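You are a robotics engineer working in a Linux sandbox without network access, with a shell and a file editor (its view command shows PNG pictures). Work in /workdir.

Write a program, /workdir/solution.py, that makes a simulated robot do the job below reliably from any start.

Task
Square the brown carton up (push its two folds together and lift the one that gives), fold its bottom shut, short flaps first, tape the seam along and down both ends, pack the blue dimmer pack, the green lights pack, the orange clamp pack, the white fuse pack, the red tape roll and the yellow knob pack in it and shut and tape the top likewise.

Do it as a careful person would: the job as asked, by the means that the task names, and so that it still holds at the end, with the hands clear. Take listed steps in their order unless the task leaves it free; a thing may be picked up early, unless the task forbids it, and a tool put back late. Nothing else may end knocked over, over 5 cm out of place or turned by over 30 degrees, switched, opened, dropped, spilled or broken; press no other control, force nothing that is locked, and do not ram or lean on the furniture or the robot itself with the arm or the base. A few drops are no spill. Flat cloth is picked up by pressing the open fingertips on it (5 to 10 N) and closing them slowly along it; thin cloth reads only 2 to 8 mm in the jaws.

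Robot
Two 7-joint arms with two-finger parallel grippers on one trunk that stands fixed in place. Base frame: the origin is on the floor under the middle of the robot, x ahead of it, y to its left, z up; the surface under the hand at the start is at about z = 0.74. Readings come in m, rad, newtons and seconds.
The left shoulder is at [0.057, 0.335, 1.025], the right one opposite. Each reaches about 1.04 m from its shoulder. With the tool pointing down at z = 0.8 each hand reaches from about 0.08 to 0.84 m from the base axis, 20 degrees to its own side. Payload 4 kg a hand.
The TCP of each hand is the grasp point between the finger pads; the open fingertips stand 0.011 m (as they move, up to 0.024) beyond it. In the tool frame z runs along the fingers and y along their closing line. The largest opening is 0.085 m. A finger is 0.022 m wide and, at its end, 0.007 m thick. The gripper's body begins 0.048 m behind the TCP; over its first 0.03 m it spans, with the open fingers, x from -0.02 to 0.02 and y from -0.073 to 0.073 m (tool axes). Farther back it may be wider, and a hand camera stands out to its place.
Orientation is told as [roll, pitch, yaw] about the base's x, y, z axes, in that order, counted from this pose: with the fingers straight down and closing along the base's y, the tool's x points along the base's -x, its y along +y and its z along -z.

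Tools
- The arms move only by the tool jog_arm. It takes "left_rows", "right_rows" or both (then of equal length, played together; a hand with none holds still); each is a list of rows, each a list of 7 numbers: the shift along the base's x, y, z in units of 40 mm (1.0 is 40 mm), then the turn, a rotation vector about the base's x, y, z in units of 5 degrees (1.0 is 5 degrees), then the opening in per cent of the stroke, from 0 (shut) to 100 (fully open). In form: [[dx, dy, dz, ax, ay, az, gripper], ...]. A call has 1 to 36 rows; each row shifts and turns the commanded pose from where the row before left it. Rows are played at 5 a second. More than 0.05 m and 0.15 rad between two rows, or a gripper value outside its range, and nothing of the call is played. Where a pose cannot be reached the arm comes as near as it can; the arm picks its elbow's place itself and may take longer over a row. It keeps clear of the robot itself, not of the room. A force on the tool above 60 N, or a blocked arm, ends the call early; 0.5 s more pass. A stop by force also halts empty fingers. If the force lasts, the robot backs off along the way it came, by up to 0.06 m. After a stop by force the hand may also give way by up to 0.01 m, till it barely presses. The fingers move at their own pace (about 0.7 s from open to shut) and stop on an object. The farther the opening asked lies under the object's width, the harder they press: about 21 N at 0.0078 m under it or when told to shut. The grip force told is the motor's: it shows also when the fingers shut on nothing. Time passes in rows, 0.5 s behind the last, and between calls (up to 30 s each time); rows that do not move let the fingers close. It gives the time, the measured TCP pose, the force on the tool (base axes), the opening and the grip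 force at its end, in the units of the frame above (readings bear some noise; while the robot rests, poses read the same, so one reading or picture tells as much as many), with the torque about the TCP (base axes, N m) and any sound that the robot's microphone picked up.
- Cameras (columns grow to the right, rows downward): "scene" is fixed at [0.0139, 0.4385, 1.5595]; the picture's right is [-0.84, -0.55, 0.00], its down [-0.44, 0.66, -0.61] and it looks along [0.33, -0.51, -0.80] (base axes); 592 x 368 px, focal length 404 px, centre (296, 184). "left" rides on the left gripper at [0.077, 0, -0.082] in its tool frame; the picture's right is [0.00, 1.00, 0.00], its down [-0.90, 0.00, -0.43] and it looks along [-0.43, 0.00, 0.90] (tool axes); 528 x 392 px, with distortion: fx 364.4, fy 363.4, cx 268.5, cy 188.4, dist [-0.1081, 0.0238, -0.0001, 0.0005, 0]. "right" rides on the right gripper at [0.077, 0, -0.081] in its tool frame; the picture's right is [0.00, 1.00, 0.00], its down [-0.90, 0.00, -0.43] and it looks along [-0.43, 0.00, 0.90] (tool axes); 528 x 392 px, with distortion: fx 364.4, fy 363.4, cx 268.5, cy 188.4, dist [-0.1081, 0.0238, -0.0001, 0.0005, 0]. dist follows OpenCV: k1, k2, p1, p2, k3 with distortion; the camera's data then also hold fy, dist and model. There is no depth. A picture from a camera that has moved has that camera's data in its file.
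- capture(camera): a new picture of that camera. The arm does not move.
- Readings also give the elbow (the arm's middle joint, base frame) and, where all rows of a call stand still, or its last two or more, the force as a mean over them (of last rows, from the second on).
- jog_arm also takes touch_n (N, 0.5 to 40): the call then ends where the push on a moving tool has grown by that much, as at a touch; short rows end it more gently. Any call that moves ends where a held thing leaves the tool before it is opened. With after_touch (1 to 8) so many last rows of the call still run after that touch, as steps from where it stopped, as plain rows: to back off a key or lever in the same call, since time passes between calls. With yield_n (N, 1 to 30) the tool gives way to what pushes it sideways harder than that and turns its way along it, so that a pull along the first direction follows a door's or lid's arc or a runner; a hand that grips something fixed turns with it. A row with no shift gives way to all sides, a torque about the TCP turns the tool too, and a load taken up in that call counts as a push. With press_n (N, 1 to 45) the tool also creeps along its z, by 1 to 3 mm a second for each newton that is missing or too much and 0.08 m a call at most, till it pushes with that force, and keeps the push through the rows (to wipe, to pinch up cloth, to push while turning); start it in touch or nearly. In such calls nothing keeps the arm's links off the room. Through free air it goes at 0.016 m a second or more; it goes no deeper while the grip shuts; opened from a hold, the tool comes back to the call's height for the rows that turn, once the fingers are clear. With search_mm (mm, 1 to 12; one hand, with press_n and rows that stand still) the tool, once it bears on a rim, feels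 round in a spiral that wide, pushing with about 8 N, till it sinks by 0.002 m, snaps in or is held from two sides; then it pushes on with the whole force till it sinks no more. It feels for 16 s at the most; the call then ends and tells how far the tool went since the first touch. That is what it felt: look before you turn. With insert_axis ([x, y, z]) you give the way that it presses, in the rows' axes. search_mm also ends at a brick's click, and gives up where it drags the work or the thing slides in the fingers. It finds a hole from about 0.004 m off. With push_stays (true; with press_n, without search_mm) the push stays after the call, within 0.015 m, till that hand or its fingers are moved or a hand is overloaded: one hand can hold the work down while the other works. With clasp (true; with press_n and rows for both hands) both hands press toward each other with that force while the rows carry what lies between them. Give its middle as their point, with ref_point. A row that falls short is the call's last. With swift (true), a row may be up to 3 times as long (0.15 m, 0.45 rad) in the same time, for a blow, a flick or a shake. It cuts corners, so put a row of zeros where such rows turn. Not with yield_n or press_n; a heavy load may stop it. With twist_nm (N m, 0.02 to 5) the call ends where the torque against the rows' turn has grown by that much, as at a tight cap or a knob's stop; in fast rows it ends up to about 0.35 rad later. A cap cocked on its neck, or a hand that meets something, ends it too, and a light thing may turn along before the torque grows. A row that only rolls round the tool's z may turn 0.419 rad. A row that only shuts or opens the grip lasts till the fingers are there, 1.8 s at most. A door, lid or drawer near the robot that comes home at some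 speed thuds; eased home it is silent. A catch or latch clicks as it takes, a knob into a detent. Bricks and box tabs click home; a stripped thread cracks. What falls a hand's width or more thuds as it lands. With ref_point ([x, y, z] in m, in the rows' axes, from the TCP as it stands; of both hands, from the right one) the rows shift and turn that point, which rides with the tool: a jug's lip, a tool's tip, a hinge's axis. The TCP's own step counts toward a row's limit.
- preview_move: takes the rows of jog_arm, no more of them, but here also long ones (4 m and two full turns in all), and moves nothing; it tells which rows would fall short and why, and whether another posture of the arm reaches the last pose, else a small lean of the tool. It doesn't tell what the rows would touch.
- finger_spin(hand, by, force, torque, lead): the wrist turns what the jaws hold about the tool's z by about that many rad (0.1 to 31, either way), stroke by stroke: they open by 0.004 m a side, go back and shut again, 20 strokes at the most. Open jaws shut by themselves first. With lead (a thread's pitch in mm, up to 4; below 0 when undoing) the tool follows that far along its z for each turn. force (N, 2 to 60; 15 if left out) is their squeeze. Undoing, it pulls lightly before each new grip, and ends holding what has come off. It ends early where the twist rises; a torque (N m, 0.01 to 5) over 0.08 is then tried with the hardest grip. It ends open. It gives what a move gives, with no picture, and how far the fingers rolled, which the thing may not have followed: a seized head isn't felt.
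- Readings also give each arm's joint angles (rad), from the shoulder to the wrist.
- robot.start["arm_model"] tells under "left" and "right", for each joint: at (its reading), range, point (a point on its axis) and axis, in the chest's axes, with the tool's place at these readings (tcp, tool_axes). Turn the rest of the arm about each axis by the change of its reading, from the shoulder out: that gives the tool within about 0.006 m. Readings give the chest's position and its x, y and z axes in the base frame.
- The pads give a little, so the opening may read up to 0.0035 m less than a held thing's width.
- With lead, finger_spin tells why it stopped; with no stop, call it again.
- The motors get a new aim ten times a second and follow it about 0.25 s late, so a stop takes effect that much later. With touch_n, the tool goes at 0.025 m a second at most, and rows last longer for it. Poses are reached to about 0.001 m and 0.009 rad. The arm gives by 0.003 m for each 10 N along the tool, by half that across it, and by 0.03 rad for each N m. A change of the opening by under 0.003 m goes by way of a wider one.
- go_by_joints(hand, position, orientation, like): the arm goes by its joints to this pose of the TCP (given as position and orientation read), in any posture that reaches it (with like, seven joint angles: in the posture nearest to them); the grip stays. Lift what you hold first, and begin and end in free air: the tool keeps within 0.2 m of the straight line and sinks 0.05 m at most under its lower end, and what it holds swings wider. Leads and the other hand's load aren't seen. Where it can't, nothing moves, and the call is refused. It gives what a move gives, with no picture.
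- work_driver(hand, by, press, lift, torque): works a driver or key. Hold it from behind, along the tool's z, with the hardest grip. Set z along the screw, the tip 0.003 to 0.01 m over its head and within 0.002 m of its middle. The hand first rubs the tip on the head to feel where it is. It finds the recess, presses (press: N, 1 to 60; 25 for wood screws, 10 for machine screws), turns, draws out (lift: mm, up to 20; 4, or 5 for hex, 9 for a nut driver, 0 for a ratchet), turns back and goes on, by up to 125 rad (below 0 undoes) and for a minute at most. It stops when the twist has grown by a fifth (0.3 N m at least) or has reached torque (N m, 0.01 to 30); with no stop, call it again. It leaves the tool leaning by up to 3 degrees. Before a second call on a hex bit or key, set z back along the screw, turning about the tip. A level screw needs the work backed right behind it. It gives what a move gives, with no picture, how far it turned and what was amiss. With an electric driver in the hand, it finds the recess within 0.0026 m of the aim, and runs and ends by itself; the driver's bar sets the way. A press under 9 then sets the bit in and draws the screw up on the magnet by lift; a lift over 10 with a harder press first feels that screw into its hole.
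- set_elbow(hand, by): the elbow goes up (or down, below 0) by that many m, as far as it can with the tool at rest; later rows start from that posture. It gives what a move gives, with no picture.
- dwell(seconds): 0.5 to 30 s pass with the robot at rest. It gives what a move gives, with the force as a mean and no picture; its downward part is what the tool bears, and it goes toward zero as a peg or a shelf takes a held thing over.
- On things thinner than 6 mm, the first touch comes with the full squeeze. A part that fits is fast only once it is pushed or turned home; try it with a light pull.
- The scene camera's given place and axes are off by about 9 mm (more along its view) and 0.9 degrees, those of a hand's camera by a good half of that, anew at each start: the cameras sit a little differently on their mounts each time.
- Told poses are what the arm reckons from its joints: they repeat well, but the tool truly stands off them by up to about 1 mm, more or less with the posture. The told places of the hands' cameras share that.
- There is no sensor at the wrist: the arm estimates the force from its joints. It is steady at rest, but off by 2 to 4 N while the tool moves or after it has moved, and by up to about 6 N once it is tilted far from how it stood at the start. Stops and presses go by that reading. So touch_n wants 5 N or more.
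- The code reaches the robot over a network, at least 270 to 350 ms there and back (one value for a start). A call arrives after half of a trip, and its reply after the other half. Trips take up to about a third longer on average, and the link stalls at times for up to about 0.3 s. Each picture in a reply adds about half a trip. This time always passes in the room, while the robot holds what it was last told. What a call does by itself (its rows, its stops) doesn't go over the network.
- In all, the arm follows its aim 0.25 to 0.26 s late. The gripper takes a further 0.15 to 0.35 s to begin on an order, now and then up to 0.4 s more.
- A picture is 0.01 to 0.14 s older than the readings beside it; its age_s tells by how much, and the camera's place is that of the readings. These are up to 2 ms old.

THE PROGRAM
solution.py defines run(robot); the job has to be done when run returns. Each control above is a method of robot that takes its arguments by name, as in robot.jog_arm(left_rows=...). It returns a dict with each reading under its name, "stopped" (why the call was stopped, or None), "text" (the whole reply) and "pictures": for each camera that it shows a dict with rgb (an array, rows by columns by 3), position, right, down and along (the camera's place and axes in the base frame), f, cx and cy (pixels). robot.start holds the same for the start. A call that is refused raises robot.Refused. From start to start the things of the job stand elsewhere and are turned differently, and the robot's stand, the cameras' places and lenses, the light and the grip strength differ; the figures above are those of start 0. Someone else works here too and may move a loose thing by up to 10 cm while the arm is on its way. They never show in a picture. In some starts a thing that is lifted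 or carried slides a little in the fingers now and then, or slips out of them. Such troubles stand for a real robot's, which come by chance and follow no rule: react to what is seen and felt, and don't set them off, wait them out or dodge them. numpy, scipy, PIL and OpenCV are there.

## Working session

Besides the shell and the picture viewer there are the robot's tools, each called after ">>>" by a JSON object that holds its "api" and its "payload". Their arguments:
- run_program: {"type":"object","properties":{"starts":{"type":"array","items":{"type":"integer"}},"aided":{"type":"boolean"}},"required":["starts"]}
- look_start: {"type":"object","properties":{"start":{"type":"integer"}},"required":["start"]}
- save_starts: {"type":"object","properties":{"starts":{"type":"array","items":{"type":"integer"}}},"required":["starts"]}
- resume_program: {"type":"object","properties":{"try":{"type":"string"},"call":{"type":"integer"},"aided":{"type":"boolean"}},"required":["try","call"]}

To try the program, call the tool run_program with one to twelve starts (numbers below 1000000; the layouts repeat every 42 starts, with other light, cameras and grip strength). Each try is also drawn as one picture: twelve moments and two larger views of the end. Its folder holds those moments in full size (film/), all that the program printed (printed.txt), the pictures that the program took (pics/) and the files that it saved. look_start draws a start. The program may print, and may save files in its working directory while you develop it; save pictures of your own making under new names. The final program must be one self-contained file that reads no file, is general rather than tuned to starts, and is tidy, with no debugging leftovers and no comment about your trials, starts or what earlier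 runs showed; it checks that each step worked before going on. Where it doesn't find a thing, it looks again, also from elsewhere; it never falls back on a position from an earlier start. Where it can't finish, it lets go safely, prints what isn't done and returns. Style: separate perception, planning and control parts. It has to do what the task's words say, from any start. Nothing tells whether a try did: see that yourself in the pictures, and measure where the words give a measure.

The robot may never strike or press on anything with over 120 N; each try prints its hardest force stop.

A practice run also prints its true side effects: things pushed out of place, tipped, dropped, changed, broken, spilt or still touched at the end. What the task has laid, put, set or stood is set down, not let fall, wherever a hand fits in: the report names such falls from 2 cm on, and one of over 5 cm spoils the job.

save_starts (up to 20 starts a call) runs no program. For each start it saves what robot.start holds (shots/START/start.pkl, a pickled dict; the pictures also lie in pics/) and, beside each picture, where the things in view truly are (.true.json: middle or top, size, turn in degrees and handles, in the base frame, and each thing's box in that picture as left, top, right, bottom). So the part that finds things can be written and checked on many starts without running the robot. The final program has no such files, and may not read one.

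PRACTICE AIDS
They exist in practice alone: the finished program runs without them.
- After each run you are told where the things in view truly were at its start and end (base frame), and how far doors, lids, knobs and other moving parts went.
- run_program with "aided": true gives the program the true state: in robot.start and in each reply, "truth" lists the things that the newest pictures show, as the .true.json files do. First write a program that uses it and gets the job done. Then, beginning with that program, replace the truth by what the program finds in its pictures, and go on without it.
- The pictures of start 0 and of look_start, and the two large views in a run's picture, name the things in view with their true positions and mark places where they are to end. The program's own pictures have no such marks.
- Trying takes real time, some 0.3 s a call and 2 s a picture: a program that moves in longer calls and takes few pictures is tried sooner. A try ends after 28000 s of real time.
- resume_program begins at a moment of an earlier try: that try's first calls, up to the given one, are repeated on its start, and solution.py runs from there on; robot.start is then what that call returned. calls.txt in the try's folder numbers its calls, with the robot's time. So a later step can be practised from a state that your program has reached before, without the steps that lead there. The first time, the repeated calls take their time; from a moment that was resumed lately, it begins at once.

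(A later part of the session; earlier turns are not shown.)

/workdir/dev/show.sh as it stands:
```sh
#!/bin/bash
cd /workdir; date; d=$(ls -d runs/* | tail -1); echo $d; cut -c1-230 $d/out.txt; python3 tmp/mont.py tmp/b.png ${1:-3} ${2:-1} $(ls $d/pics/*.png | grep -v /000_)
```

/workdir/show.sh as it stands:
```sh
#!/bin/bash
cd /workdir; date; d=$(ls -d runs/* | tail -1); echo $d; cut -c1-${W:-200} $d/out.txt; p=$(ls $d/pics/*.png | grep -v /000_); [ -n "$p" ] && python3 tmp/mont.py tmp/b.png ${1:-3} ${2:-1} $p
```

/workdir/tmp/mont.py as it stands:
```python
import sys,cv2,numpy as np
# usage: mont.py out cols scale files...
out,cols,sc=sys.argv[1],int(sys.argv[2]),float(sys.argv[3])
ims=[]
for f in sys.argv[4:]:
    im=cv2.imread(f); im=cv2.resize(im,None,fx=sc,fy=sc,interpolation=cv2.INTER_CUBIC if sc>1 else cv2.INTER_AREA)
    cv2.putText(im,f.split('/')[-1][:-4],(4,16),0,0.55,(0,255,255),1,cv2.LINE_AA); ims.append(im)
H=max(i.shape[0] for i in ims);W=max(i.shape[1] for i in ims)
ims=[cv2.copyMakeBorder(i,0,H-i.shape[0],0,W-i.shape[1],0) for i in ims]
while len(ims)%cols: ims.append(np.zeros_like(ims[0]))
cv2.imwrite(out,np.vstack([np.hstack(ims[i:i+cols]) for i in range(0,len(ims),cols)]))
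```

```bash
cd /workdir; ./show.sh
```

```text
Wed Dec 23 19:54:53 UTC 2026
runs/022_start19
[0 0s]   plan 0.1s cost 1.9 [('l', '1.3', 0, 4, None), ('r', '0.6', 0, 4, None)]
--- 0.016 0 0
[3 12s] push L[-0.0251  0.7458] R[-0.3617  0.7506] d0.3366 [0.371, -0.125, 0.742] -89.0 0 lw=2.6 L F[-0.3 24.4 11.6] e[ 0.8 15.5  2.8] w62.4 R F[ -3.3 -21.4  -0.7] e[  3.1 -11.7   1.8] w48.7
[4 14s] lift L[-0.0252  0.7458] R[-0.3597  0.7684] d0.3352 [0.371, -0.125, 0.742] -89.0 0 lw=9.8 L F[ 0.2 23.8 11.4] e[ 0.8 15.4  2.8] w62.4 R F[ -0.9 -19.7   1.3] e[  2.7 -10.8   2.5] w48.5
  [5] TEXT ['stopped in row 6 (left hand): the held thing left the tool; the commanded pose is now the measured one']
[6 17s] free L[-0.0207  0.7461] R[-0.3708  0.7491] d0.3501 [0.37, -0.125, 0.742] -90.0 0 lw=2.0 L F[-1.2 -0.1  4.4] e[-0.4 -1.6  2.5] w60.7 R F[ 0.1 -0.3 -1.5] e[0.2 0.3 0.7] w45.1
--- 0.026 -1.5 -1.5
[7 20s] push L[-0.0259  0.746 ] R[-0.3608  0.7499] d0.3350 [0.372, -0.125, 0.742] -89.0 0 lw=3.1 L F[-1.5 43.  19.6] e[ 2.2 24.6  4.6] w63.6 R F[ -2.4 -35.8  -0.5] e[  5.9 -20.2   2.3] w50.9
[8 21s] lift L[-0.026  0.746] R[-0.3592  0.7684] d0.3340 [0.372, -0.125, 0.742] -89.0 0 lw=10.8 L F[-1.3 42.8 19. ] e[ 2.3 24.5  4.6] w63.6 R F[ -2.  -33.6   1. ] e[  6.2 -19.7   3.7] w50.4
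  [9] TEXT ['stopped in row 7 (left hand): the held thing left the tool; the commanded pose is now the measured one']
[10 25s] free L[-0.0219  0.7464] R[-0.371   0.7466] d0.3491 [0.37, -0.126, 0.742] -90.0 0 lw=2.0 L F[ 2.2 -3.9  5.2] e[ 0.6 -2.8  4.3] w60.0 R F[-1.9  2.  -2.2] e[ 0.   0.1 -0.3] w45.1
--- 0.026 1.5 1.5
[11 28s] push L[-0.0273  0.746 ] R[-0.3627  0.7521] d0.3354 [0.373, -0.127, 0.742] -89.0 0 lw=3.0 L F[-1.7 39.8 13.5] e[ 1.9 24.1  1.7] w62.9 R F[ -1.4 -36.6  -1.8] e[  6.1 -21.1   1.6] w50.4
[12 29s] lift L[-0.0274  0.7459] R[-0.361   0.7707] d0.3345 [0.373, -0.127, 0.742] -89.0 0 lw=10.6 L F[-1.3 39.2 12.3] e[ 1.9 24.   1.6] w62.9 R F[ -1.9 -34.    4.3] e[  6.6 -20.5   3.1] w49.9
  [13] TEXT ['stopped in row 7 (left hand): the held thing left the tool; the commanded pose is now the measured one']
[14 33s] free L[-0.0218  0.7462] R[-0.3725  0.7505] d0.3507 [0.371, -0.127, 0.742] -90.0 0 lw=2.0 L F[ 0.3 -2.5  1.2] e[-0.3 -1.7  1.2] w60.0 R F[-1.5  0.5  0.3] e[-0.2 -0.4  0.6] w44.9
--- 0.016 1.5 1.5
[15 35s] push L[-0.0281  0.7462] R[-0.3647  0.7511] d0.3366 [0.372, -0.128, 0.742] -89.0 0 lw=2.0 L F[ 0.  25.7 10.3] e[ 2.6 14.6  1.6] w61.7 R F[ -2.5 -20.7  -1.1] e[  3.8 -12.7   0.8] w48.5
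[16 37s] lift L[-0.0282  0.7462] R[-0.363   0.7689] d0.3356 [0.372, -0.128, 0.742] -89.0 0 lw=9.8 L F[ 0.1 25.5 10.3] e[ 2.6 14.5  1.6] w61.7 R F[ -2.7 -18.5   1. ] e[  3.1 -12.2   1.6] w48.5
  [17] TEXT ['stopped in row 6 (left hand): the held thing left the tool; the commanded pose is now the measured one']
[18 40s] free L[-0.0213  0.746 ] R[-0.3732  0.7504] d0.3519 [0.371, -0.128, 0.742] -90.0 0 lw=2.0 L F[ 1.9 -2.9  1.5] e[ 0.1 -0.2  1. ] w59.5 R F[-0.7  0.  -0.5] e[-0.3 -0.1  0.5] w45.1
--- 0.016 -1.5 1.5
[19 43s] push L[-0.0275  0.7458] R[-0.3644  0.751 ] d0.3369 [0.372, -0.127, 0.742] -90.0 0 lw=2.0 L F[-0.4 25.2 16.5] e[ 1.7 16.1  4.3] w62.4 R F[ -3.  -19.5   0.4] e[  3.2 -11.5   0.8] w48.5
[20 44s] lift L[-0.0276  0.7458] R[-0.3636  0.7683] d0.3367 [0.372, -0.127, 0.747] -90.0 3 lw=2.0 L F[-0.5 25.1 16.3] e[ 1.7 16.   4.3] w62.4 R F[ -1.3 -19.7  -0.6] e[  3.  -11.8   1. ] w48.0
  [21] TEXT ['stopped in row 6 (left hand): the held thing left the tool; the commanded pose is now the measured one']
[22 48s] free L[-0.0255  0.7461] R[-0.3735  0.7505] d0.3481 [0.371, -0.128, 0.742] -90.0 0 lw=2.0 L F[ 2.5 -2.3  4.7] e[ 0.7 -3.4  4.1] w60.0 R F[-1.6 -0.2 -1.3] e[0.5 0.5 0.6] w45.1
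--- 0.016 1.5 -1.5
[23 50s] push L[-0.0291  0.7461] R[-0.3656  0.7481] d0.3365 [0.373, -0.129, 0.742] -89.0 0 lw=2.5 L F[ 0.3 26.2  9.9] e[ 1.5 14.6  1.6] w61.7 R F[ -1.7 -19.6  -1.4] e[  4.3 -12.6   0.8] w48.7
[24 52s] lift L[-0.0291  0.7461] R[-0.3639  0.766 ] d0.3353 [0.373, -0.129, 0.742] -90.0 0 lw=9.9 L F[ 0.  26.2 10.6] e[ 1.5 14.5  1.6] w61.7 R F[ -1.6 -19.7   1.9] e[  3.5 -12.    1.6] w48.7
  [25] TEXT ['stopped in row 6 (left hand): the held thing left the tool; the commanded pose is now the measured one']
[26 55s] free L[-0.0231  0.7462] R[-0.374   0.7469] d0.3509 [0.371, -0.129, 0.742] -90.0 0 lw=2.0 L F[ 0.1 -1.3  1.7] e[ 0.4 -1.1  1.2] w59.5 R F[-1.8  0.9 -0.8] e[-0.3 -0.  -0. ] w45.6
--- 0.01 0 0
[27 57s] push L[-0.0293  0.7458] R[-0.3666  0.7486] d0.3373 [0.371, -0.129, 0.742] -90.0 0 lw=2.0 L F[ 1.2 17.1 11.6] e[2.2 9.4 2.6] w61.2 R F[ -0.8 -10.9  -0.6] e[ 1.4 -7.  -0. ] w47.5
[28 58s] lift L[-0.0294  0.7458] R[-0.3659  0.7661] d0.3371 [0.371, -0.129, 0.747] -90.0 3 lw=2.0 L F[ 1.2 17.1 11.3] e[2.2 9.3 2.6] w61.2 R F[ -2.9 -11.7  -0.3] e[ 1.3 -7.4  0.4] w47.3
  [29] TEXT ['stopped in row 5 (left hand): the held thing left the tool; the commanded pose is now the measured one']
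[30 62s] free L[-0.0256  0.7462] R[-0.3745  0.7486] d0.3488 [0.371, -0.135, 0.742] -90.0 0 lw=2.0 L F[ 3.2 -4.4  3.5] e[ 0.4 -2.5  2.6] w59.5 R F[-1.7  0.5 -1.9] e[0.2 0.6 0.2] w45.6
--- 0.026 -2.5 -2.5
[31 64s] push L[-0.0361  0.7457] R[-0.3706  0.7477] d0.3345 [0.373, -0.135, 0.743] -89.0 0 lw=2.0 L F[-2.6 44.  23.1] e[ 2.6 24.4  5.2] w64.3 R F[ -0.7 -33.3  -1.4] e[  5.7 -20.2   1.2] w51.1
[32 66s] lift L[-0.0361  0.7456] R[-0.37    0.7658] d0.3345 [0.373, -0.135, 0.748] -89.0 3 lw=2.0 L F[-2.2 43.4 23.4] e[ 2.6 24.4  5.2] w64.1 R F[ -2.9 -35.2   0.2] e[  5.7 -20.6   2.2] w51.1
  [33] TEXT ['stopped in row 7 (left hand): the held thing left the tool; the commanded pose is now the measured one']
[34 70s] free L[-0.0332  0.7462] R[-0.3804  0.7465] d0.3472 [0.371, -0.136, 0.742] -90.0 0 lw=2.0 L F[ 1.4 -6.4  7.7] e[-0.1 -4.   5.1] w60.5 R F[-2.3  0.7 -1.7] e[0.  0.7 0.6] w45.6
```

```bash
cd /workdir && ls && wc -l src/* dev/* && cat src/a_geometry.py src/b_planning.py
```

```text
__pycache__
ck
dev
dry.sh
mk.sh
pics
runs
shots
show.sh
solution.py
src
start0
tmp
  145 src/a_geometry.py
  235 src/b_planning.py
  133 src/c_control.py
  170 src/e_steps.py
   68 src/z_debug.py
   24 dev/cam.py
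   19 dev/e1.py
   40 dev/e2.py
   49 dev/e3.py
   43 dev/e4.py
   21 dev/e5.py
   12 dev/gun.py
  106 dev/kin.py
   97 dev/lib.py
   13 dev/log.py
    2 dev/mk.sh
   40 dev/mock.py
    9 dev/off.py
    2 dev/show.sh
    8 dev/x0.py
   13 dev/x1.py
   21 dev/x2.py
 1270 total
"""Square up a flat carton, shut and tape its bottom, pack six goods, shut and tape its top.

Parts: geometry, planning (kinematics, room, posture choice), control (the two arms),
perception (what the cameras show) and the steps of the job.
Lengths are in metres, angles in degrees; poses are 4 x 4 matrices in the base frame.
"""
import itertools
import re
from collections import namedtuple

import cv2
import numpy as np
from scipy import ndimage, optimize
from scipy.spatial.transform import Rotation

# ---------------------------------------------------------------- geometry

HANDS = ('left', 'right')
SIDE = {'left': 1, 'right': -1}
OTHER = {'left': 'right', 'right': 'left'}
DOWN = np.diag([-1.0, 1.0, -1.0])   # tool axes with the fingers straight down
EX, EY, EZ = np.eye(3)
TABLE_Z = 0.74
STROKE = 0.085                      # largest opening of a gripper
FINGER = 0.011                      # half the width of a finger

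LENGTH, WIDTH, HEIGHT = 0.2, 0.14, 0.101   # the carton, between its creases
CARD = 0.0035
FLAP = 0.07

inverse = np.linalg.inv
norm = np.linalg.norm


class Trouble(Exception):
    """A step did not work and cannot be made good."""


def vec(*values):
    return np.array(values, float)


def unit(v):
    return v / norm(v)


def sin(a):
    return np.sin(np.radians(a))


def cos(a):
    return np.cos(np.radians(a))


def atan2(y, x):
    return np.degrees(np.arctan2(y, x))


def wrap(a, period=360):
    return (a + period / 2) % period - period / 2


def about(axis, a):
    return Rotation.from_rotvec(np.radians(a) * axis).as_matrix()


def rx(a):
    return about(EX, a)


def ry(a):
    return about(EY, a)


def rz(a):
    return about(EZ, a)


def frame(p=(0, 0, 0), R=np.eye(3)):
    M = np.eye(4)
    M[:3, :3], M[:3, 3] = R, p
    return M


def place(M):
    return M[:3, 3]


def yaw_of(M):
    return atan2(M[1, 0], M[0, 0])


def apply(M, points):
    return np.asarray(points, float) @ M[:3, :3].T + M[:3, 3]


def shifted(M, step):
    return frame(step) @ M


def raised(M, by):
    return shifted(M, (0, 0, by))


def with_point(point, R, offset):
    """The pose with axes R whose own point `offset` lies at `point`."""
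    return frame(np.asarray(point, float) - R @ np.asarray(offset, float), R)


def axes_from(z, x):
    """Axes with the given z, and x as near to the given one as can be."""
    z = unit(np.asarray(z, float))
    x = unit(x - z * (x @ z))
    return np.column_stack([x, np.cross(z, x), z])


def turn_between(A, B):
    """Rotation vector (rad) from pose A to pose B."""
    return Rotation.from_matrix(B[:3, :3] @ A[:3, :3].T).as_rotvec()


def blend(A, B, share):
    R = Rotation.from_rotvec(turn_between(A, B) * share).as_matrix() @ A[:3, :3]
    return frame(place(A) + (place(B) - place(A)) * share, R)


def pieces(A, B, step, turn):
    """How many pieces of at most `step` m and `turn` rad lead from A to B."""
    return max(1, int(np.ceil(max(norm(place(B) - place(A)) / step, norm(turn_between(A, B)) / turn) - 1e-6)))


def refine(*paths, step=0.04, turn=0.16):
    """Paths of equal length, cut into short pieces together."""
    fine = [[path[0]] for path in paths]
    for i in range(1, len(paths[0])):
        n = max(pieces(path[i - 1], path[i], step, turn) for path in paths)
        for path, out in zip(paths, fine):
            out += [blend(path[i - 1], path[i], (j + 1) / n) for j in range(n)]
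    return fine


def tip_depth(opening):
    """How far the fingertips stand beyond the TCP at this opening."""
    return float(np.interp(opening, (0, 0.02, 0.045, 0.065, STROKE), (0.024, 0.0235, 0.021, 0.017, 0.011)))


# ---------------------------------------------------------------- planning

# Balls that cover the hand (x, y, z in the tool frame, radius): wrist, cameras, links, fingertips.
HAND_BALLS = np.array([
    (0, 0, -0.25, 0.046), (0, 0, -0.18, 0.046), (0, 0, -0.11, 0.046), (-0.035, 0, -0.09, 0.025),
    (0.05, 0.02, -0.17, 0.03), (0.05, -0.02, -0.17, 0.03), (0.075, 0, -0.09, 0.027),
    (0, 0.042, -0.055, 0.026), (0, -0.042, -0.055, 0.026), (0, 0.03, 0, 0.016), (0, -0.03, 0, 0.016)])
UPPER_ARM = ((0.2, 0.052), (0.4, 0.052), (0.6, 0.052), (0.8, 0.056), (1.0, 0.062))   # share of the link, radius
FOREARM = ((0.25, 0.052), (0.5, 0.048), (0.75, 0.048), (1.0, 0.052))
ARM = slice(0, len(UPPER_ARM) + len(FOREARM) + 1)       # links and wrist among an arm's balls
HAND = slice(ARM.stop, None)
TIPS = slice(ARM.stop + len(HAND_BALLS) - 3, ARM.stop + len(HAND_BALLS) - 1)
NO_LOAD = np.zeros((0, 4))
BARRED = 100.0                                          # cost of a plan that can't be carried out

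GOOD = 1.0                                              # cost below which no better plan is sought
LOST = 0.04                                             # miss (m, rad) at which an arm has lost its path

# One way to do a move with one hand: its path (from free air on), what the step wants back, an extra cost.
Way = namedtuple('Way', 'path note cost', defaults=(None, 0.0))
Plan = namedtuple('Plan', 'cost way lead joints after lead_balls work_balls')


def shortfall(value, wanted, least, scale):
    """Cost of a margin that is smaller than wanted."""
    return np.maximum(0, wanted - value) / scale + BARRED * (value < least)


class Chain:
    """Kinematics of one arm, for many joint vectors at once."""

    def __init__(self, model, chest):
        self.home = np.array(model['at'])
        self.limits = np.array(model['range'])
        self.points = np.array(model['point']) + chest
        self.axes = np.array([unit(np.array(a)) for a in model['axis']])
        u, _, vt = np.linalg.svd(np.array(model['tool_axes']).T)
        self.tool = frame(np.array(model['tcp']) + chest, u @ vt)
        self.skew = np.array([np.cross(np.eye(3), a) for a in self.axes])
        self.shoulder = self.points[1]

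    def forward(self, q):
        """Tool places, tool axes, joint places and joint axes."""
        d = (q - self.home)[..., None, None]
        turns = np.eye(3) + np.sin(d) * self.skew + (1 - np.cos(d)) * (self.skew @ self.skew)
        R, t = np.broadcast_to(np.eye(3), (len(q), 3, 3)), np.zeros((len(q), 3))
        joints, axes = np.empty((2, len(q), 7, 3))
        for i in range(7):
            joints[:, i], axes[:, i] = R @ self.points[i] + t, R @ self.axes[i]
            R = R @ turns[:, i]
            t = joints[:, i] - R @ self.points[i]
        return R @ place(self.tool) + t, R @ self.tool[:3, :3], joints, axes

    def step(self, q, goal, damping=1e-5):
        """One least-squares step toward the goal, and the miss before it."""
        p, R, joints, axes = self.forward(q)
        J = np.concatenate([np.cross(axes, p[:, None] - joints), axes], 2)
        miss = np.hstack([place(goal) - p, Rotation.from_matrix(goal[:3, :3] @ R.transpose(0, 2, 1)).as_rotvec()])
        dq = (J @ np.linalg.solve(J.transpose(0, 2, 1) @ J + damping * np.eye(6), miss[..., None]))[..., 0]
        return q + dq / np.maximum(1, 2 * np.abs(dq).max(1, keepdims=True)), np.abs(miss).max(1)

    def margin(self, q):
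        return np.minimum(q - self.limits[:, 0], self.limits[:, 1] - q).min(-1)

    def reaches(self, path):
        """A quick test: does the wrist stay within the arm's span?"""
        span = norm([apply(M, (0, 0, -0.3095)) - self.shoulder for M in path], axis=1)
        return span.min() > 0.252 and span.max() < 0.728

    def postures(self, goal, tries=120):
        q = np.random.default_rng(0).uniform(*self.limits.T, (tries, 7))
        for i in range(20):
            q, miss = self.step(q, goal, 1e-3 if i < 15 else 1e-5)
        q = wrap(q, 2 * np.pi)
        return q[(miss < 1e-3) & (self.margin(q) > 0.06)]

    def track(self, q, path):
        """Joint angles along the path from each start q, as the arm's own control finds them."""
        course, worst = [], np.zeros(len(q))
        for goal in path:
            q, _ = self.step(q, goal)
            q, miss = self.step(q, goal)
            course.append(q)
            worst = np.maximum(worst, miss)
        return np.stack(course, 1), worst

    def balls(self, q, load=NO_LOAD):
        """Balls (x, y, z, radius) that cover the arm and its load; q may have any leading shape."""
        p, R, joints, _ = self.forward(q.reshape(-1, 7))
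        links = [joints[:, a] + (joints[:, a + 2] - joints[:, a]) * share
                 for a, link in ((1, UPPER_ARM), (3, FOREARM)) for share, _ in link]
        hand = np.vstack([HAND_BALLS, load])
        centres = np.concatenate([np.stack(links, 1), p[:, None] + hand[:, :3] @ R.transpose(0, 2, 1)], 1)
        radii = np.concatenate([[r for _, r in UPPER_ARM + FOREARM], hand[:, 3]])
        balls = np.concatenate([centres, np.broadcast_to(radii[:, None], (len(p), len(radii), 1))], 2)
        return balls.reshape(*q.shape[:-1], len(radii), 4)


def ball_gap(a, b):
    """Smallest gap between two sets of balls (last but one axis)."""
    d = norm(a[..., :, None, :3] - b[..., None, :, :3], axis=-1) - a[..., :, None, 3] - b[..., None, :, 3]
    return d.min((-1, -2))


class Room:
    """What the arms must keep clear of: the robot's stand, the table, the wall and named blocks."""

    def __init__(self):
        self.wall_y = -0.68
        self.blocks = {}

    def put(self, name, pose, size):
        self.blocks[name] = inverse(pose), np.asarray(size) / 2

    def drop(self, name):
        self.blocks.pop(name, None)

    def gap(self, balls, but=()):
        p = balls[..., :3]
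        x, y, z = np.moveaxis(p, -1, 0)
        gaps = [y - self.wall_y, np.hypot(x + 0.05, y) - 0.04,
                np.hypot(np.hypot(x - 0.06, np.abs(y) - 0.33), np.maximum(z - 0.96, 0)) - 0.05]
        if 'table' not in but:
            gaps.append(z - TABLE_Z)
        for name, (into, half) in self.blocks.items():
            if name not in but:
                out = np.abs(apply(into, p)) - half
                gaps.append(norm(np.maximum(out, 0), axis=-1) + np.minimum(out.max(-1), 0))
        return np.minimum.reduce(gaps) - balls[..., 3]


class Planner:
    """Chooses among ways to do a move, and finds the postures and approaches for it."""

    def __init__(self, start, room):
        self.room = room
        self.chains = {h: Chain(start['arm_model'][h], np.array(start['chest position'])) for h in HANDS}

    def rate(self, hand, course, load, touches=None):
        """Cost of each joint course, and its balls. `touches` names what the hand works on."""
        chain = self.chains[hand]
        balls = chain.balls(course, load)
        cost = shortfall(self.room.gap(balls[:, :, 1:ARM.stop]).min((1, 2)), 0.06, 0.015, 0.03)
        if touches is None:
            gaps = self.room.gap(balls[:, :, HAND]).min(2)
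            cost += shortfall(gaps.min(1), np.minimum(0.035, gaps[:, 0]), np.minimum(0.008, gaps[:, 0] - 0.003), 0.02)
        else:
            cost += shortfall(self.room.gap(balls[:, :, HAND], touches).min((1, 2)), 0.015, -0.004, 0.015)
        own = ball_gap(balls[:, :, :len(UPPER_ARM)], balls[:, :, HAND]).min(1)
        cost += shortfall(own, 0.05, 0.015, 0.03) + shortfall(chain.margin(course).min(1), 0.25, 0.05, 0.12)
        if course.shape[1] > 1:
            cost += shortfall(-np.abs(np.diff(course, axis=1)).max((1, 2)), -0.3, -0.9, 0.15)
        return cost, balls

    def leads(self, hand, start, goal):
        """Ways through the air from one pose to another: straight, over, or back toward the arm's own side."""
        twist = np.degrees(turn_between(start, goal)[2])
        home = vec(0.42, 0.22 * SIDE[hand], 1.1)
        for extra in (0, -360 * np.sign(twist)) if abs(twist) > 80 else (0,):
            for lift, pull in ((0, 0), (0.09, 0), (0.05, 0.45)):
                vias = [blend(start, goal, share) for share in (0.25, 0.5, 0.75)]
                yield [frame(place(M) + EZ * lift + (home - place(M)) * pull, rz(extra * (i + 1) / 4) @ M[:3, :3])
                       for i, M in enumerate(vias)] + [goal] if extra or lift else [goal]

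    def direct_plans(self, hand, q0, start, way, path, load, touches):
        """Plans that go through the air to the start of a fine path in the posture the arm has."""
        chain, found = self.chains[hand], []
        for lead in self.leads(hand, start, path[0]):
            fine, = refine([start] + lead)
            if chain.reaches(fine[1:]):
                course, miss = chain.track(q0[None], fine + path)
                lead_cost, lead_balls = self.rate(hand, course[:, :len(fine)], load)
                work_cost, work_balls = self.rate(hand, course[:, len(fine):], load, touches)
                cost = way.cost + lead_cost[0] + work_cost[0] + BARRED * (miss[0] > LOST) + 0.012 * len(fine)
                found.append(Plan(cost, way, lead, None, [], lead_balls[0], work_balls[0]))
                if cost < GOOD:
                    break
        return found

    def swung_plans(self, hand, q0, start, way, path, load, touches):
        """Plans that swing the arm by its joints into another posture for the path."""
        chain, found = self.chains[hand], []
        postures = chain.postures(path[0])
        if not len(postures):
            return found
        courses, miss = chain.track(postures, path)
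        work_cost, work_balls = self.rate(hand, courses, load, touches)
        work_cost += way.cost + BARRED * (miss > LOST) + 0.3 + 0.25 * np.abs(postures - q0).max(1)
        keep = [i for i in np.argsort(work_cost)[:14] if work_cost[i] < BARRED]
        for lift in (0, 0.12) if keep else ():
            up, down = refine([start, raised(start, lift)])[0], refine([path[0], raised(path[0], lift)])[0]
            (before, miss_up), (after, miss_down) = chain.track(q0[None], up), chain.track(postures[keep], down)
            swing = before[:, -1:] + (after[:, -1:] - before[:, -1:]) * np.linspace(0, 1, 24)[:, None]
            course = np.concatenate([np.repeat(before, len(keep), 0), swing, after[:, ::-1]], 1)
            cost, balls = self.rate(hand, course, load)
            cost += work_cost[keep] + BARRED * (np.maximum(miss_up, miss_down) > LOST) + 2 * lift
            found += [Plan(cost[j], way, up[-1:] if lift else [], after[j, -1], [down[-1], path[0]], balls[j], work_balls[i])
                      for j, i in enumerate(keep)]
        return found

    def choose(self, arms, ways, touches):
        """The best of the ways for one hand or both: (cost, [(hand, plan), ...] in the order to approach)."""
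        ways = {h: [way for way in ways[h] if self.chains[h].reaches(way.path)] for h in ways}
        if not all(ways.values()):
            return BARRED, None
        fine = iter(refine(*(way.path for h in ways for way in ways[h])))
        ways = {h: [(way, next(fine)) for way in ways[h]] for h in ways}
        now = {h: self.chains[h].balls(arms.joints(h), arms.load[h]) for h in HANDS}
        plans, best = {h: [] for h in ways}, (BARRED, None)

        def apart(a, b):
            return shortfall(np.min(ball_gap(a, b)), 0.045, 0.008, 0.025)

        for search in (self.direct_plans, self.swung_plans):
            for h in ways:
                for way, path in ways[h]:
                    found = search(h, arms.joints(h), arms.aim[h], way, path, arms.load[h], touches)
                    plans[h] += sorted(found, key=lambda plan: plan.cost)[:6]
                plans[h] = sorted(plans[h], key=lambda plan: plan.cost)[:16]
            for chosen in itertools.product(*plans.values()):
                cost = sum(plan.cost for plan in chosen)
                for order in itertools.permutations(zip(ways, chosen)) if cost < best[0] else ():
                    (first, a), (_, b) = order[0], order[-1]
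                    clash = apart(a.lead_balls, now[OTHER[first]])
                    if len(order) == 2:
                        clash += apart(b.lead_balls, a.work_balls[0]) + apart(a.work_balls, b.work_balls)
                    else:
                        clash += apart(a.work_balls, now[OTHER[first]])
                    if cost + clash < best[0]:
                        best = (cost + clash, order)
            if best[0] < GOOD * len(ways):
                break
        return best
```

```bash
cd /workdir && cat src/c_control.py src/e_steps.py
```

```text
# ---------------------------------------------------------------- control

class Arms:
    """The two arms: queues rows for them, plays the rows and keeps the latest readings."""

    ROW_TIME = 0.2
    ROWS_A_CALL = 36

    def __init__(self, robot, planner):
        self.robot, self.planner, self.read = robot, planner, robot.start
        self.aim = {h: self.pose(h) for h in HANDS}         # where the queued rows end
        self.opening = {h: STROKE for h in HANDS}
        self.load = {h: NO_LOAD for h in HANDS}
        self.queue = []

    def call(self, name, **arguments):
        reply = getattr(self.robot, name)(**arguments)
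        if 'left_position' in reply:
            self.read = reply
        return reply

    def pose(self, hand):
        turn = Rotation.from_euler('xyz', self.read[hand + '_orientation']).as_matrix()
        return frame(self.read[hand + '_position'], turn @ DOWN)

    def joints(self, hand):
        return np.array(self.read[hand + '_joint angles'])

    def force(self, hand):
        return np.array(self.read[hand + '_ft_force'])

    def width(self, hand):
        return self.read[hand + '_width']

    def picture(self, camera):
        return self.call('capture', camera=camera)['pictures'][camera]

    def add(self, paths, speed=0.24, turn=0.74, opening=None):
        """Queue a path (or one pose) for each of the hands named, to be played together."""
        self.opening.update(opening or {})
        paths = {h: path if isinstance(path, list) else [path] for h, path in paths.items()}
        for i in range(max(map(len, paths.values()))):
            goal = {h: path[min(i, len(path) - 1)] for h, path in paths.items()}
            n = max(pieces(self.aim[h], goal[h], speed * self.ROW_TIME, turn * self.ROW_TIME) for h in goal)
            for j in range(n):
                poses = {h: blend(self.aim[h], goal[h], (j + 1) / n) for h in goal}
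                self.queue.append((dict(self.aim) if j == 0 else {**self.queue[-1][0], **self.queue[-1][1]},
                                   poses, dict(self.opening)))
            self.aim.update(goal)
        return self

    def pause(self, hands, rows, opening=None):
        """Queue rows that stand still."""
        return self.add({h: [self.aim[h]] * rows for h in hands}, opening=opening)

    def play(self, carrying=False, **options):
        """Play the queue. Returns why it ended early (a touch, a lost load), or None."""
        queue, self.queue = self.queue, []
        while queue:
            part, queue = queue[:self.ROWS_A_CALL], queue[self.ROWS_A_CALL:]
            hands = [h for h in HANDS if any(h in poses for _, poses, _ in part)]
            rows = {h + '_rows': [self.row(before[h], poses.get(h, before[h]), opening[h])
                                  for before, poses, opening in part] for h in hands}
            stop = self.call('jog_arm', **rows, **options)['stopped']
            if not stop:
                continue
            goal, row = dict(self.aim), re.search(r'row (\d+)', stop)
            self.aim = {h: self.pose(h) if h in hands else part[0][0][h] for h in HANDS}
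            if 'left the tool' in stop and not carrying and row:
                left_over = part[int(row.group(1)) - 1:] + queue
                before, poses, opening = left_over[0]
                self.add({h: poses.get(h, before[h]) for h in hands}, opening=opening)
                queue, self.queue = self.queue + left_over[1:], []
                self.aim, self.opening = goal, dict(left_over[-1][2])
            elif 'left the tool' in stop or ('touch_n' in options and 'touch' in stop):
                return stop
            else:
                raise Trouble('an arm was stopped: ' + stop)
        return None

    @staticmethod
    def row(before, after, opening):
        step, turn = (place(after) - place(before)) / 0.04, np.degrees(turn_between(before, after)) / 5
        return [*map(float, step), *map(float, turn), float(np.clip(100 * opening / STROKE, 0, 100))]

    def move(self, paths, speed=0.24, turn=0.74, opening=None, **options):
        return self.add(paths, speed, turn, opening).play(**options)

    def swing(self, hand, joints, goal):
        """Go straight through joint space to the posture `joints`, whose pose is `goal`."""
        start = self.joints(hand)
        n = int(np.abs(joints - start).max() / 1.1) + 1
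        for i in range(1, n + 1):
            q = start + (joints - start) * i / n
            p, R, _, _ = self.planner.chains[hand].forward(q[None])
            pose = goal if i == n else frame(p[0], R[0])
            angles = Rotation.from_matrix(pose[:3, :3] @ DOWN).as_euler('xyz')
            stop = self.call('go_by_joints', hand=hand, position=place(pose).tolist(), orientation=angles.tolist(),
                             like=q.tolist())['stopped']
            self.aim[hand] = self.pose(hand) if stop else pose
            if stop:
                raise Trouble('an arm was stopped: ' + stop)

    def approach(self, options, touches=(), opening=None, what='a move'):
        """Choose how to do a move and queue the way to its start.

        Each option holds, for one hand or for both, a list of ways whose paths are equally long.
        Returns the way chosen for each hand.
        """
        self.play()
        cost, order = BARRED, None
        for option in options if isinstance(options, list) else [options]:
            cost, order = min((cost, order), self.planner.choose(self, option, touches), key=lambda pair: pair[0])
            if cost < GOOD * len(option):
                break
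        if order is None:
            raise Trouble('no arm posture for ' + what)
        plans = dict(order)
        if len(order) == 2 and all(plan.joints is None for plan in plans.values()) and \
                ball_gap(plans['left'].lead_balls[:, None], plans['right'].lead_balls).min() > 0.04:
            leads = {h: refine([self.aim[h]] + plan.lead, step=0.047, turn=0.146)[0][1:] for h, plan in order}
            self.add(leads, opening=opening)
        else:
            for hand, plan in order:
                if plan.lead:
                    self.add({hand: plan.lead}, opening=opening)
                if plan.joints is not None:
                    self.play()
                    self.swing(hand, plan.joints, plan.after[0])
                    self.add({hand: plan.after[1]}, opening=opening)
        return {h: plan.way for h, plan in order}


# ---------------------------------------------------------------- the steps

RIM = HEIGHT / 2
CLASP_OPENING = 0.06


def box_size(flaps_below, flaps_above):
    """Centre offset and size of the block that the standing carton fills."""
    low, high = RIM + FLAP * flaps_below + CARD, RIM + FLAP * flaps_above + CARD
    return vec(0, 0, (high - low) / 2), vec(LENGTH + 2 * CARD, WIDTH + 2 * CARD, low + high)


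def wall_grip(normal, lean, slant, point):
    """Both fingertips' narrow sides on a wall: the hand leans toward `lean`, `slant` degrees off the wall.

    The camera is on the side away from the wall, unless the hand stands off it steeply enough.
    """
    side = 1 if slant < 60 else -1
    R = axes_from(-(normal * sin(slant) + lean * cos(slant)), normal * side)
    return with_point(point, R, (-FINGER * side, 0, tip_depth(CLASP_OPENING)))


def flap_tip(outward, hinge, angle, radius, lean, along=0.0):
    """Shut fingers on the outside of a flap that has turned inward by `angle`."""
    run, face = EZ * cos(angle) - outward * sin(angle), outward * cos(angle) + EZ * sin(angle)
    R = axes_from(-(EZ * cos(lean) + outward * sin(lean)), outward)
    point = hinge + np.cross(EZ, outward) * along + run * radius + face * (CARD / 2 + FINGER * abs(face @ R[:, 0]))
    return with_point(point, R, (0, 0, tip_depth(0)))


class Job:
    def __init__(self, robot):
        self.room = Room()
        self.arms = Arms(robot, Planner(robot.start, self.room))
        self.box = None

    def set_box(self, pose, flaps_below, flaps_above):
        self.box = pose
        offset, size = box_size(flaps_below, flaps_above)
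        self.room.put('carton', pose @ frame(offset), size)

    def square(self, flat):
        """`flat` lies on the table under the middle of the lower wall, its y toward the left fold."""
        arms, mouth = self.arms, 0.045

        def left(y, z, lean):
            return flat @ with_point((0, y, z), rx(-lean) @ rz(-90) @ DOWN, (-FINGER, 0, tip_depth(STROKE)))

        def right(y, z, lean, finger, yaw):
            side = finger * (mouth / 2 + 0.001 * (finger + 1)) * cos(yaw)
            return flat @ with_point((0, y, z), rx(lean) @ rz(yaw) @ DOWN, (0, side, tip_depth(mouth)))

        def pushing(a, yaw):
            press, slide = np.interp(a, (8, 20, 45), (0.016, 0.005, 0.002)), 0.11 * (1 - cos(a))
            rise = 0.007 + (WIDTH * sin(a) - 0.005 - 0.003 * (a / 90) ** 2) * (a > 0)
            return (left(LENGTH / 2 - slide - press, 0.0025 + 0.003 * a / 90, 6 + max(0, a - 40) / 2),
                    right(-LENGTH / 2 - slide + press - WIDTH * cos(a), rise, 25, -1, yaw))

        def leaning(a, lean, yaw, lift=-0.003):
            return right(-LENGTH / 2 - 0.07 - WIDTH * cos(a), 0.0065 + 0.137 * sin(a) + lift, lean, 1, yaw)

        angles = (0, 4, 8, 12, 16, 20, 30, 45, 60, 75, 90)
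        near = left(LENGTH / 2 + 0.01, 0.0025, 6)
        arc = [pushing(a, 0)[0] for a in angles]
        away = [shifted(arc[-1], flat[:3, :3] @ step) for step in (vec(0, 0.03, 0), vec(0, 0.16, 0.24))]
        ways = {'left': [Way([raised(near, 0.12), near] + arc + arc[-1:] * 2 + away + away[-1:] * 5)], 'right': []}
        for yaw in (0, 180):
            near = right(-LENGTH / 2 - WIDTH - 0.012, 0.007, 25, -1, yaw)
            level = [leaning(90, 25, yaw)] + [leaning(90, 0, yaw)] * 3
            over = [leaning(a, 0, yaw) for a in np.linspace(99, 135, 5)]
            ways['right'].append(Way([raised(near, 0.12), near] + [pushing(a, yaw)[1] for a in angles] + level + over))
        way = arms.approach(ways, ('table', 'carton'), {'left': STROKE, 'right': mouth}, 'squaring')
        lefts, rights = way['left'].path, way['right'].path
        arms.add({'left': raised(lefts[1], 0.02), 'right': raised(rights[1], 0.02)})
        arms.add({'left': lefts[1], 'right': rights[1]}, speed=0.06)
        arms.move({'left': lefts[2], 'right': rights[2]}, speed=0.03)
        report(arms, 'push')
        arms.add({'left': lefts[3:8], 'right': rights[3:8]}, speed=0.04)
        arms.move({'left': lefts[8:13], 'right': rights[8:13]}, speed=0.07)
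        report(arms, 'up')
        arms.add({'right': rights[13]}, speed=0.03).add({'right': rights[14]}, speed=0.06, turn=0.5)
        arms.move({'left': away})
        report(arms, 'held')
        arms.move({'right': rights[17:]}, speed=0.07)
        report(arms, 'over')
        arms.add({'right': rights[:15:-1]}, speed=0.1)
        arms.move({'right': raised(rights[16], 0.08)})
        report(arms, 'free')
        self.set_box(flat @ frame((0, -0.11, WIDTH / 2 + CARD), rz(90) @ rx(-90)), 1, 1)

    def carry(self, course, normal, half, leans, contact=(0, 0, 0), squeeze=0.006):
        """Clasp the carton by the two walls that face along `normal` and lead it through `course`."""
        arms, ways = self.arms, {h: [] for h in HANDS}
        for h, lean, slant in itertools.product(HANDS, leans, (33, 47, 66)):
            n = normal * SIDE[h]
            off, on = (wall_grip(n, lean, slant, contact + n * (half + gap)) for gap in (0.022, -squeeze))
            first, last = course[0] @ off, course[-1] @ off
            ways[h].append(Way([raised(first, 0.1), first] + [B @ on for B in course] + [last, raised(last, 0.1)]))
        way = arms.approach(ways, ('carton',), dict.fromkeys(HANDS, CLASP_OPENING), 'carrying the carton')
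        path = {h: way[h].path for h in HANDS}
        arms.add({h: path[h][1] for h in HANDS})
        arms.move({h: path[h][2] for h in HANDS}, speed=0.05)
        report(arms, 'clasped')
        arms.add({h: path[h][3:-3] for h in HANDS}, speed=0.12, turn=0.5)
        arms.move({h: path[h][-3] for h in HANDS}, speed=0.04, carrying=True)
        report(arms, 'set down')
        arms.add({h: path[h][-2] for h in HANDS}, speed=0.05)
        arms.move({h: path[h][-1] for h in HANDS})
        report(arms, 'let go')

    @staticmethod
    def course(start, goal, corners):
        """Poses of the carton from start to goal, with its lowest corner just clear of the table."""
        poses = [blend(start, goal, share) for share in np.linspace(0, 1, pieces(start, goal, 1.0, 0.14) + 1)]
        return [start] + [raised(B, TABLE_Z + 0.015 - apply(B, corners)[:, 2].min()) for B in poses] + [goal]

    def corners(self, flaps_below, flaps_above):
        offset, size = box_size(flaps_below, flaps_above)
        return offset + np.array(list(itertools.product((-0.5, 0.5), repeat=3))) * size

    def stand_up(self, spot, yaw):
        goal = frame((*spot, TABLE_Z + RIM + FLAP), rz(yaw))
        leans = [EZ * sin(a) - EY * cos(a) for a in (20, 40, 60, 80)]
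        self.carry(self.course(self.box, goal, self.corners(1, 1)), EX, LENGTH / 2 + CARD, leans)
        self.set_box(goal, 1, 1)

    def turn_to(self, spot, yaw):
        """Pinch a long flap and swing the empty carton round by it."""
        arms, goal, options = self.arms, frame((*spot, place(self.box)[2]), rz(yaw)), []
        course = [raised(blend(self.box, goal, share), 0.03) for share in np.linspace(0, 1, 7)]
        for h in ('right', 'left'):
            options.append({h: []})
            for side, flip, pitch in itertools.product((-1, 1), (0, 180), (0, -25, 25)):
                grip = frame((0, side * (WIDTH + CARD) / 2, RIM + 0.05), ry(pitch) @ rz(flip) @ DOWN)
                back = grip @ frame((0, 0, -0.06))
                options[-1][h].append(Way([self.box @ back] + [B @ grip for B in [self.box] + course + [goal]] + [goal @ back]))
        (hand, way), = arms.approach(options, ('carton',), what='turning the carton').items()
        arms.add({hand: way.path[1]}, speed=0.1, opening={hand: 0.04}).play()
        arms.pause([hand], 1, {hand: 0}).play()
        report(arms, 'pinched')
        arms.move({hand: way.path[2]}, speed=0.05, carrying=True)
        arms.picture('scene')
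        report(arms, 'lifted')
        arms.move({hand: way.path[3:-2]}, speed=0.1, turn=0.5, carrying=True)
        report(arms, 'turned')
        arms.move({hand: way.path[-2]}, speed=0.05, carrying=True)
        report(arms, 'down')
        arms.pause([hand], 4, {hand: 0.04}).move({hand: way.path[-1]})
        report(arms, 'free')
        self.set_box(goal, 1, 1)

    def fold_pair(self, axis, half, height, angles, radius, leans):
        arms, ways = self.arms, {h: [] for h in HANDS}
        for h, (first, last) in itertools.product(HANDS, leans):
            outward = axis * SIDE[h]
            arc = [self.box @ flap_tip(outward, outward * half + EZ * height, a, radius, lean)
                   for a, lean in zip(angles, np.linspace(first, last, len(angles)))]
            before = shifted(arc[0], self.box[:3, :3] @ outward * 0.025)
            ways[h].append(Way([raised(before, 0.02), before] + arc + [arc[-1] @ frame((0, 0, -0.13))]))
        way = arms.approach(ways, ('carton',), dict.fromkeys(HANDS, 0), 'folding flaps')
        path = {h: way[h].path for h in HANDS}
        arms.add({h: path[h][1] for h in HANDS})
        for i in range(2, len(path['left']) - 1, 2):
            arms.move({h: path[h][i:min(i + 2, len(path[h]) - 1)] for h in HANDS}, speed=0.06)
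            report(arms, 'fold')
        arms.picture('scene')
        arms.move({h: path[h][-1] for h in HANDS}, speed=0.12)
        report(arms, 'folded')
```

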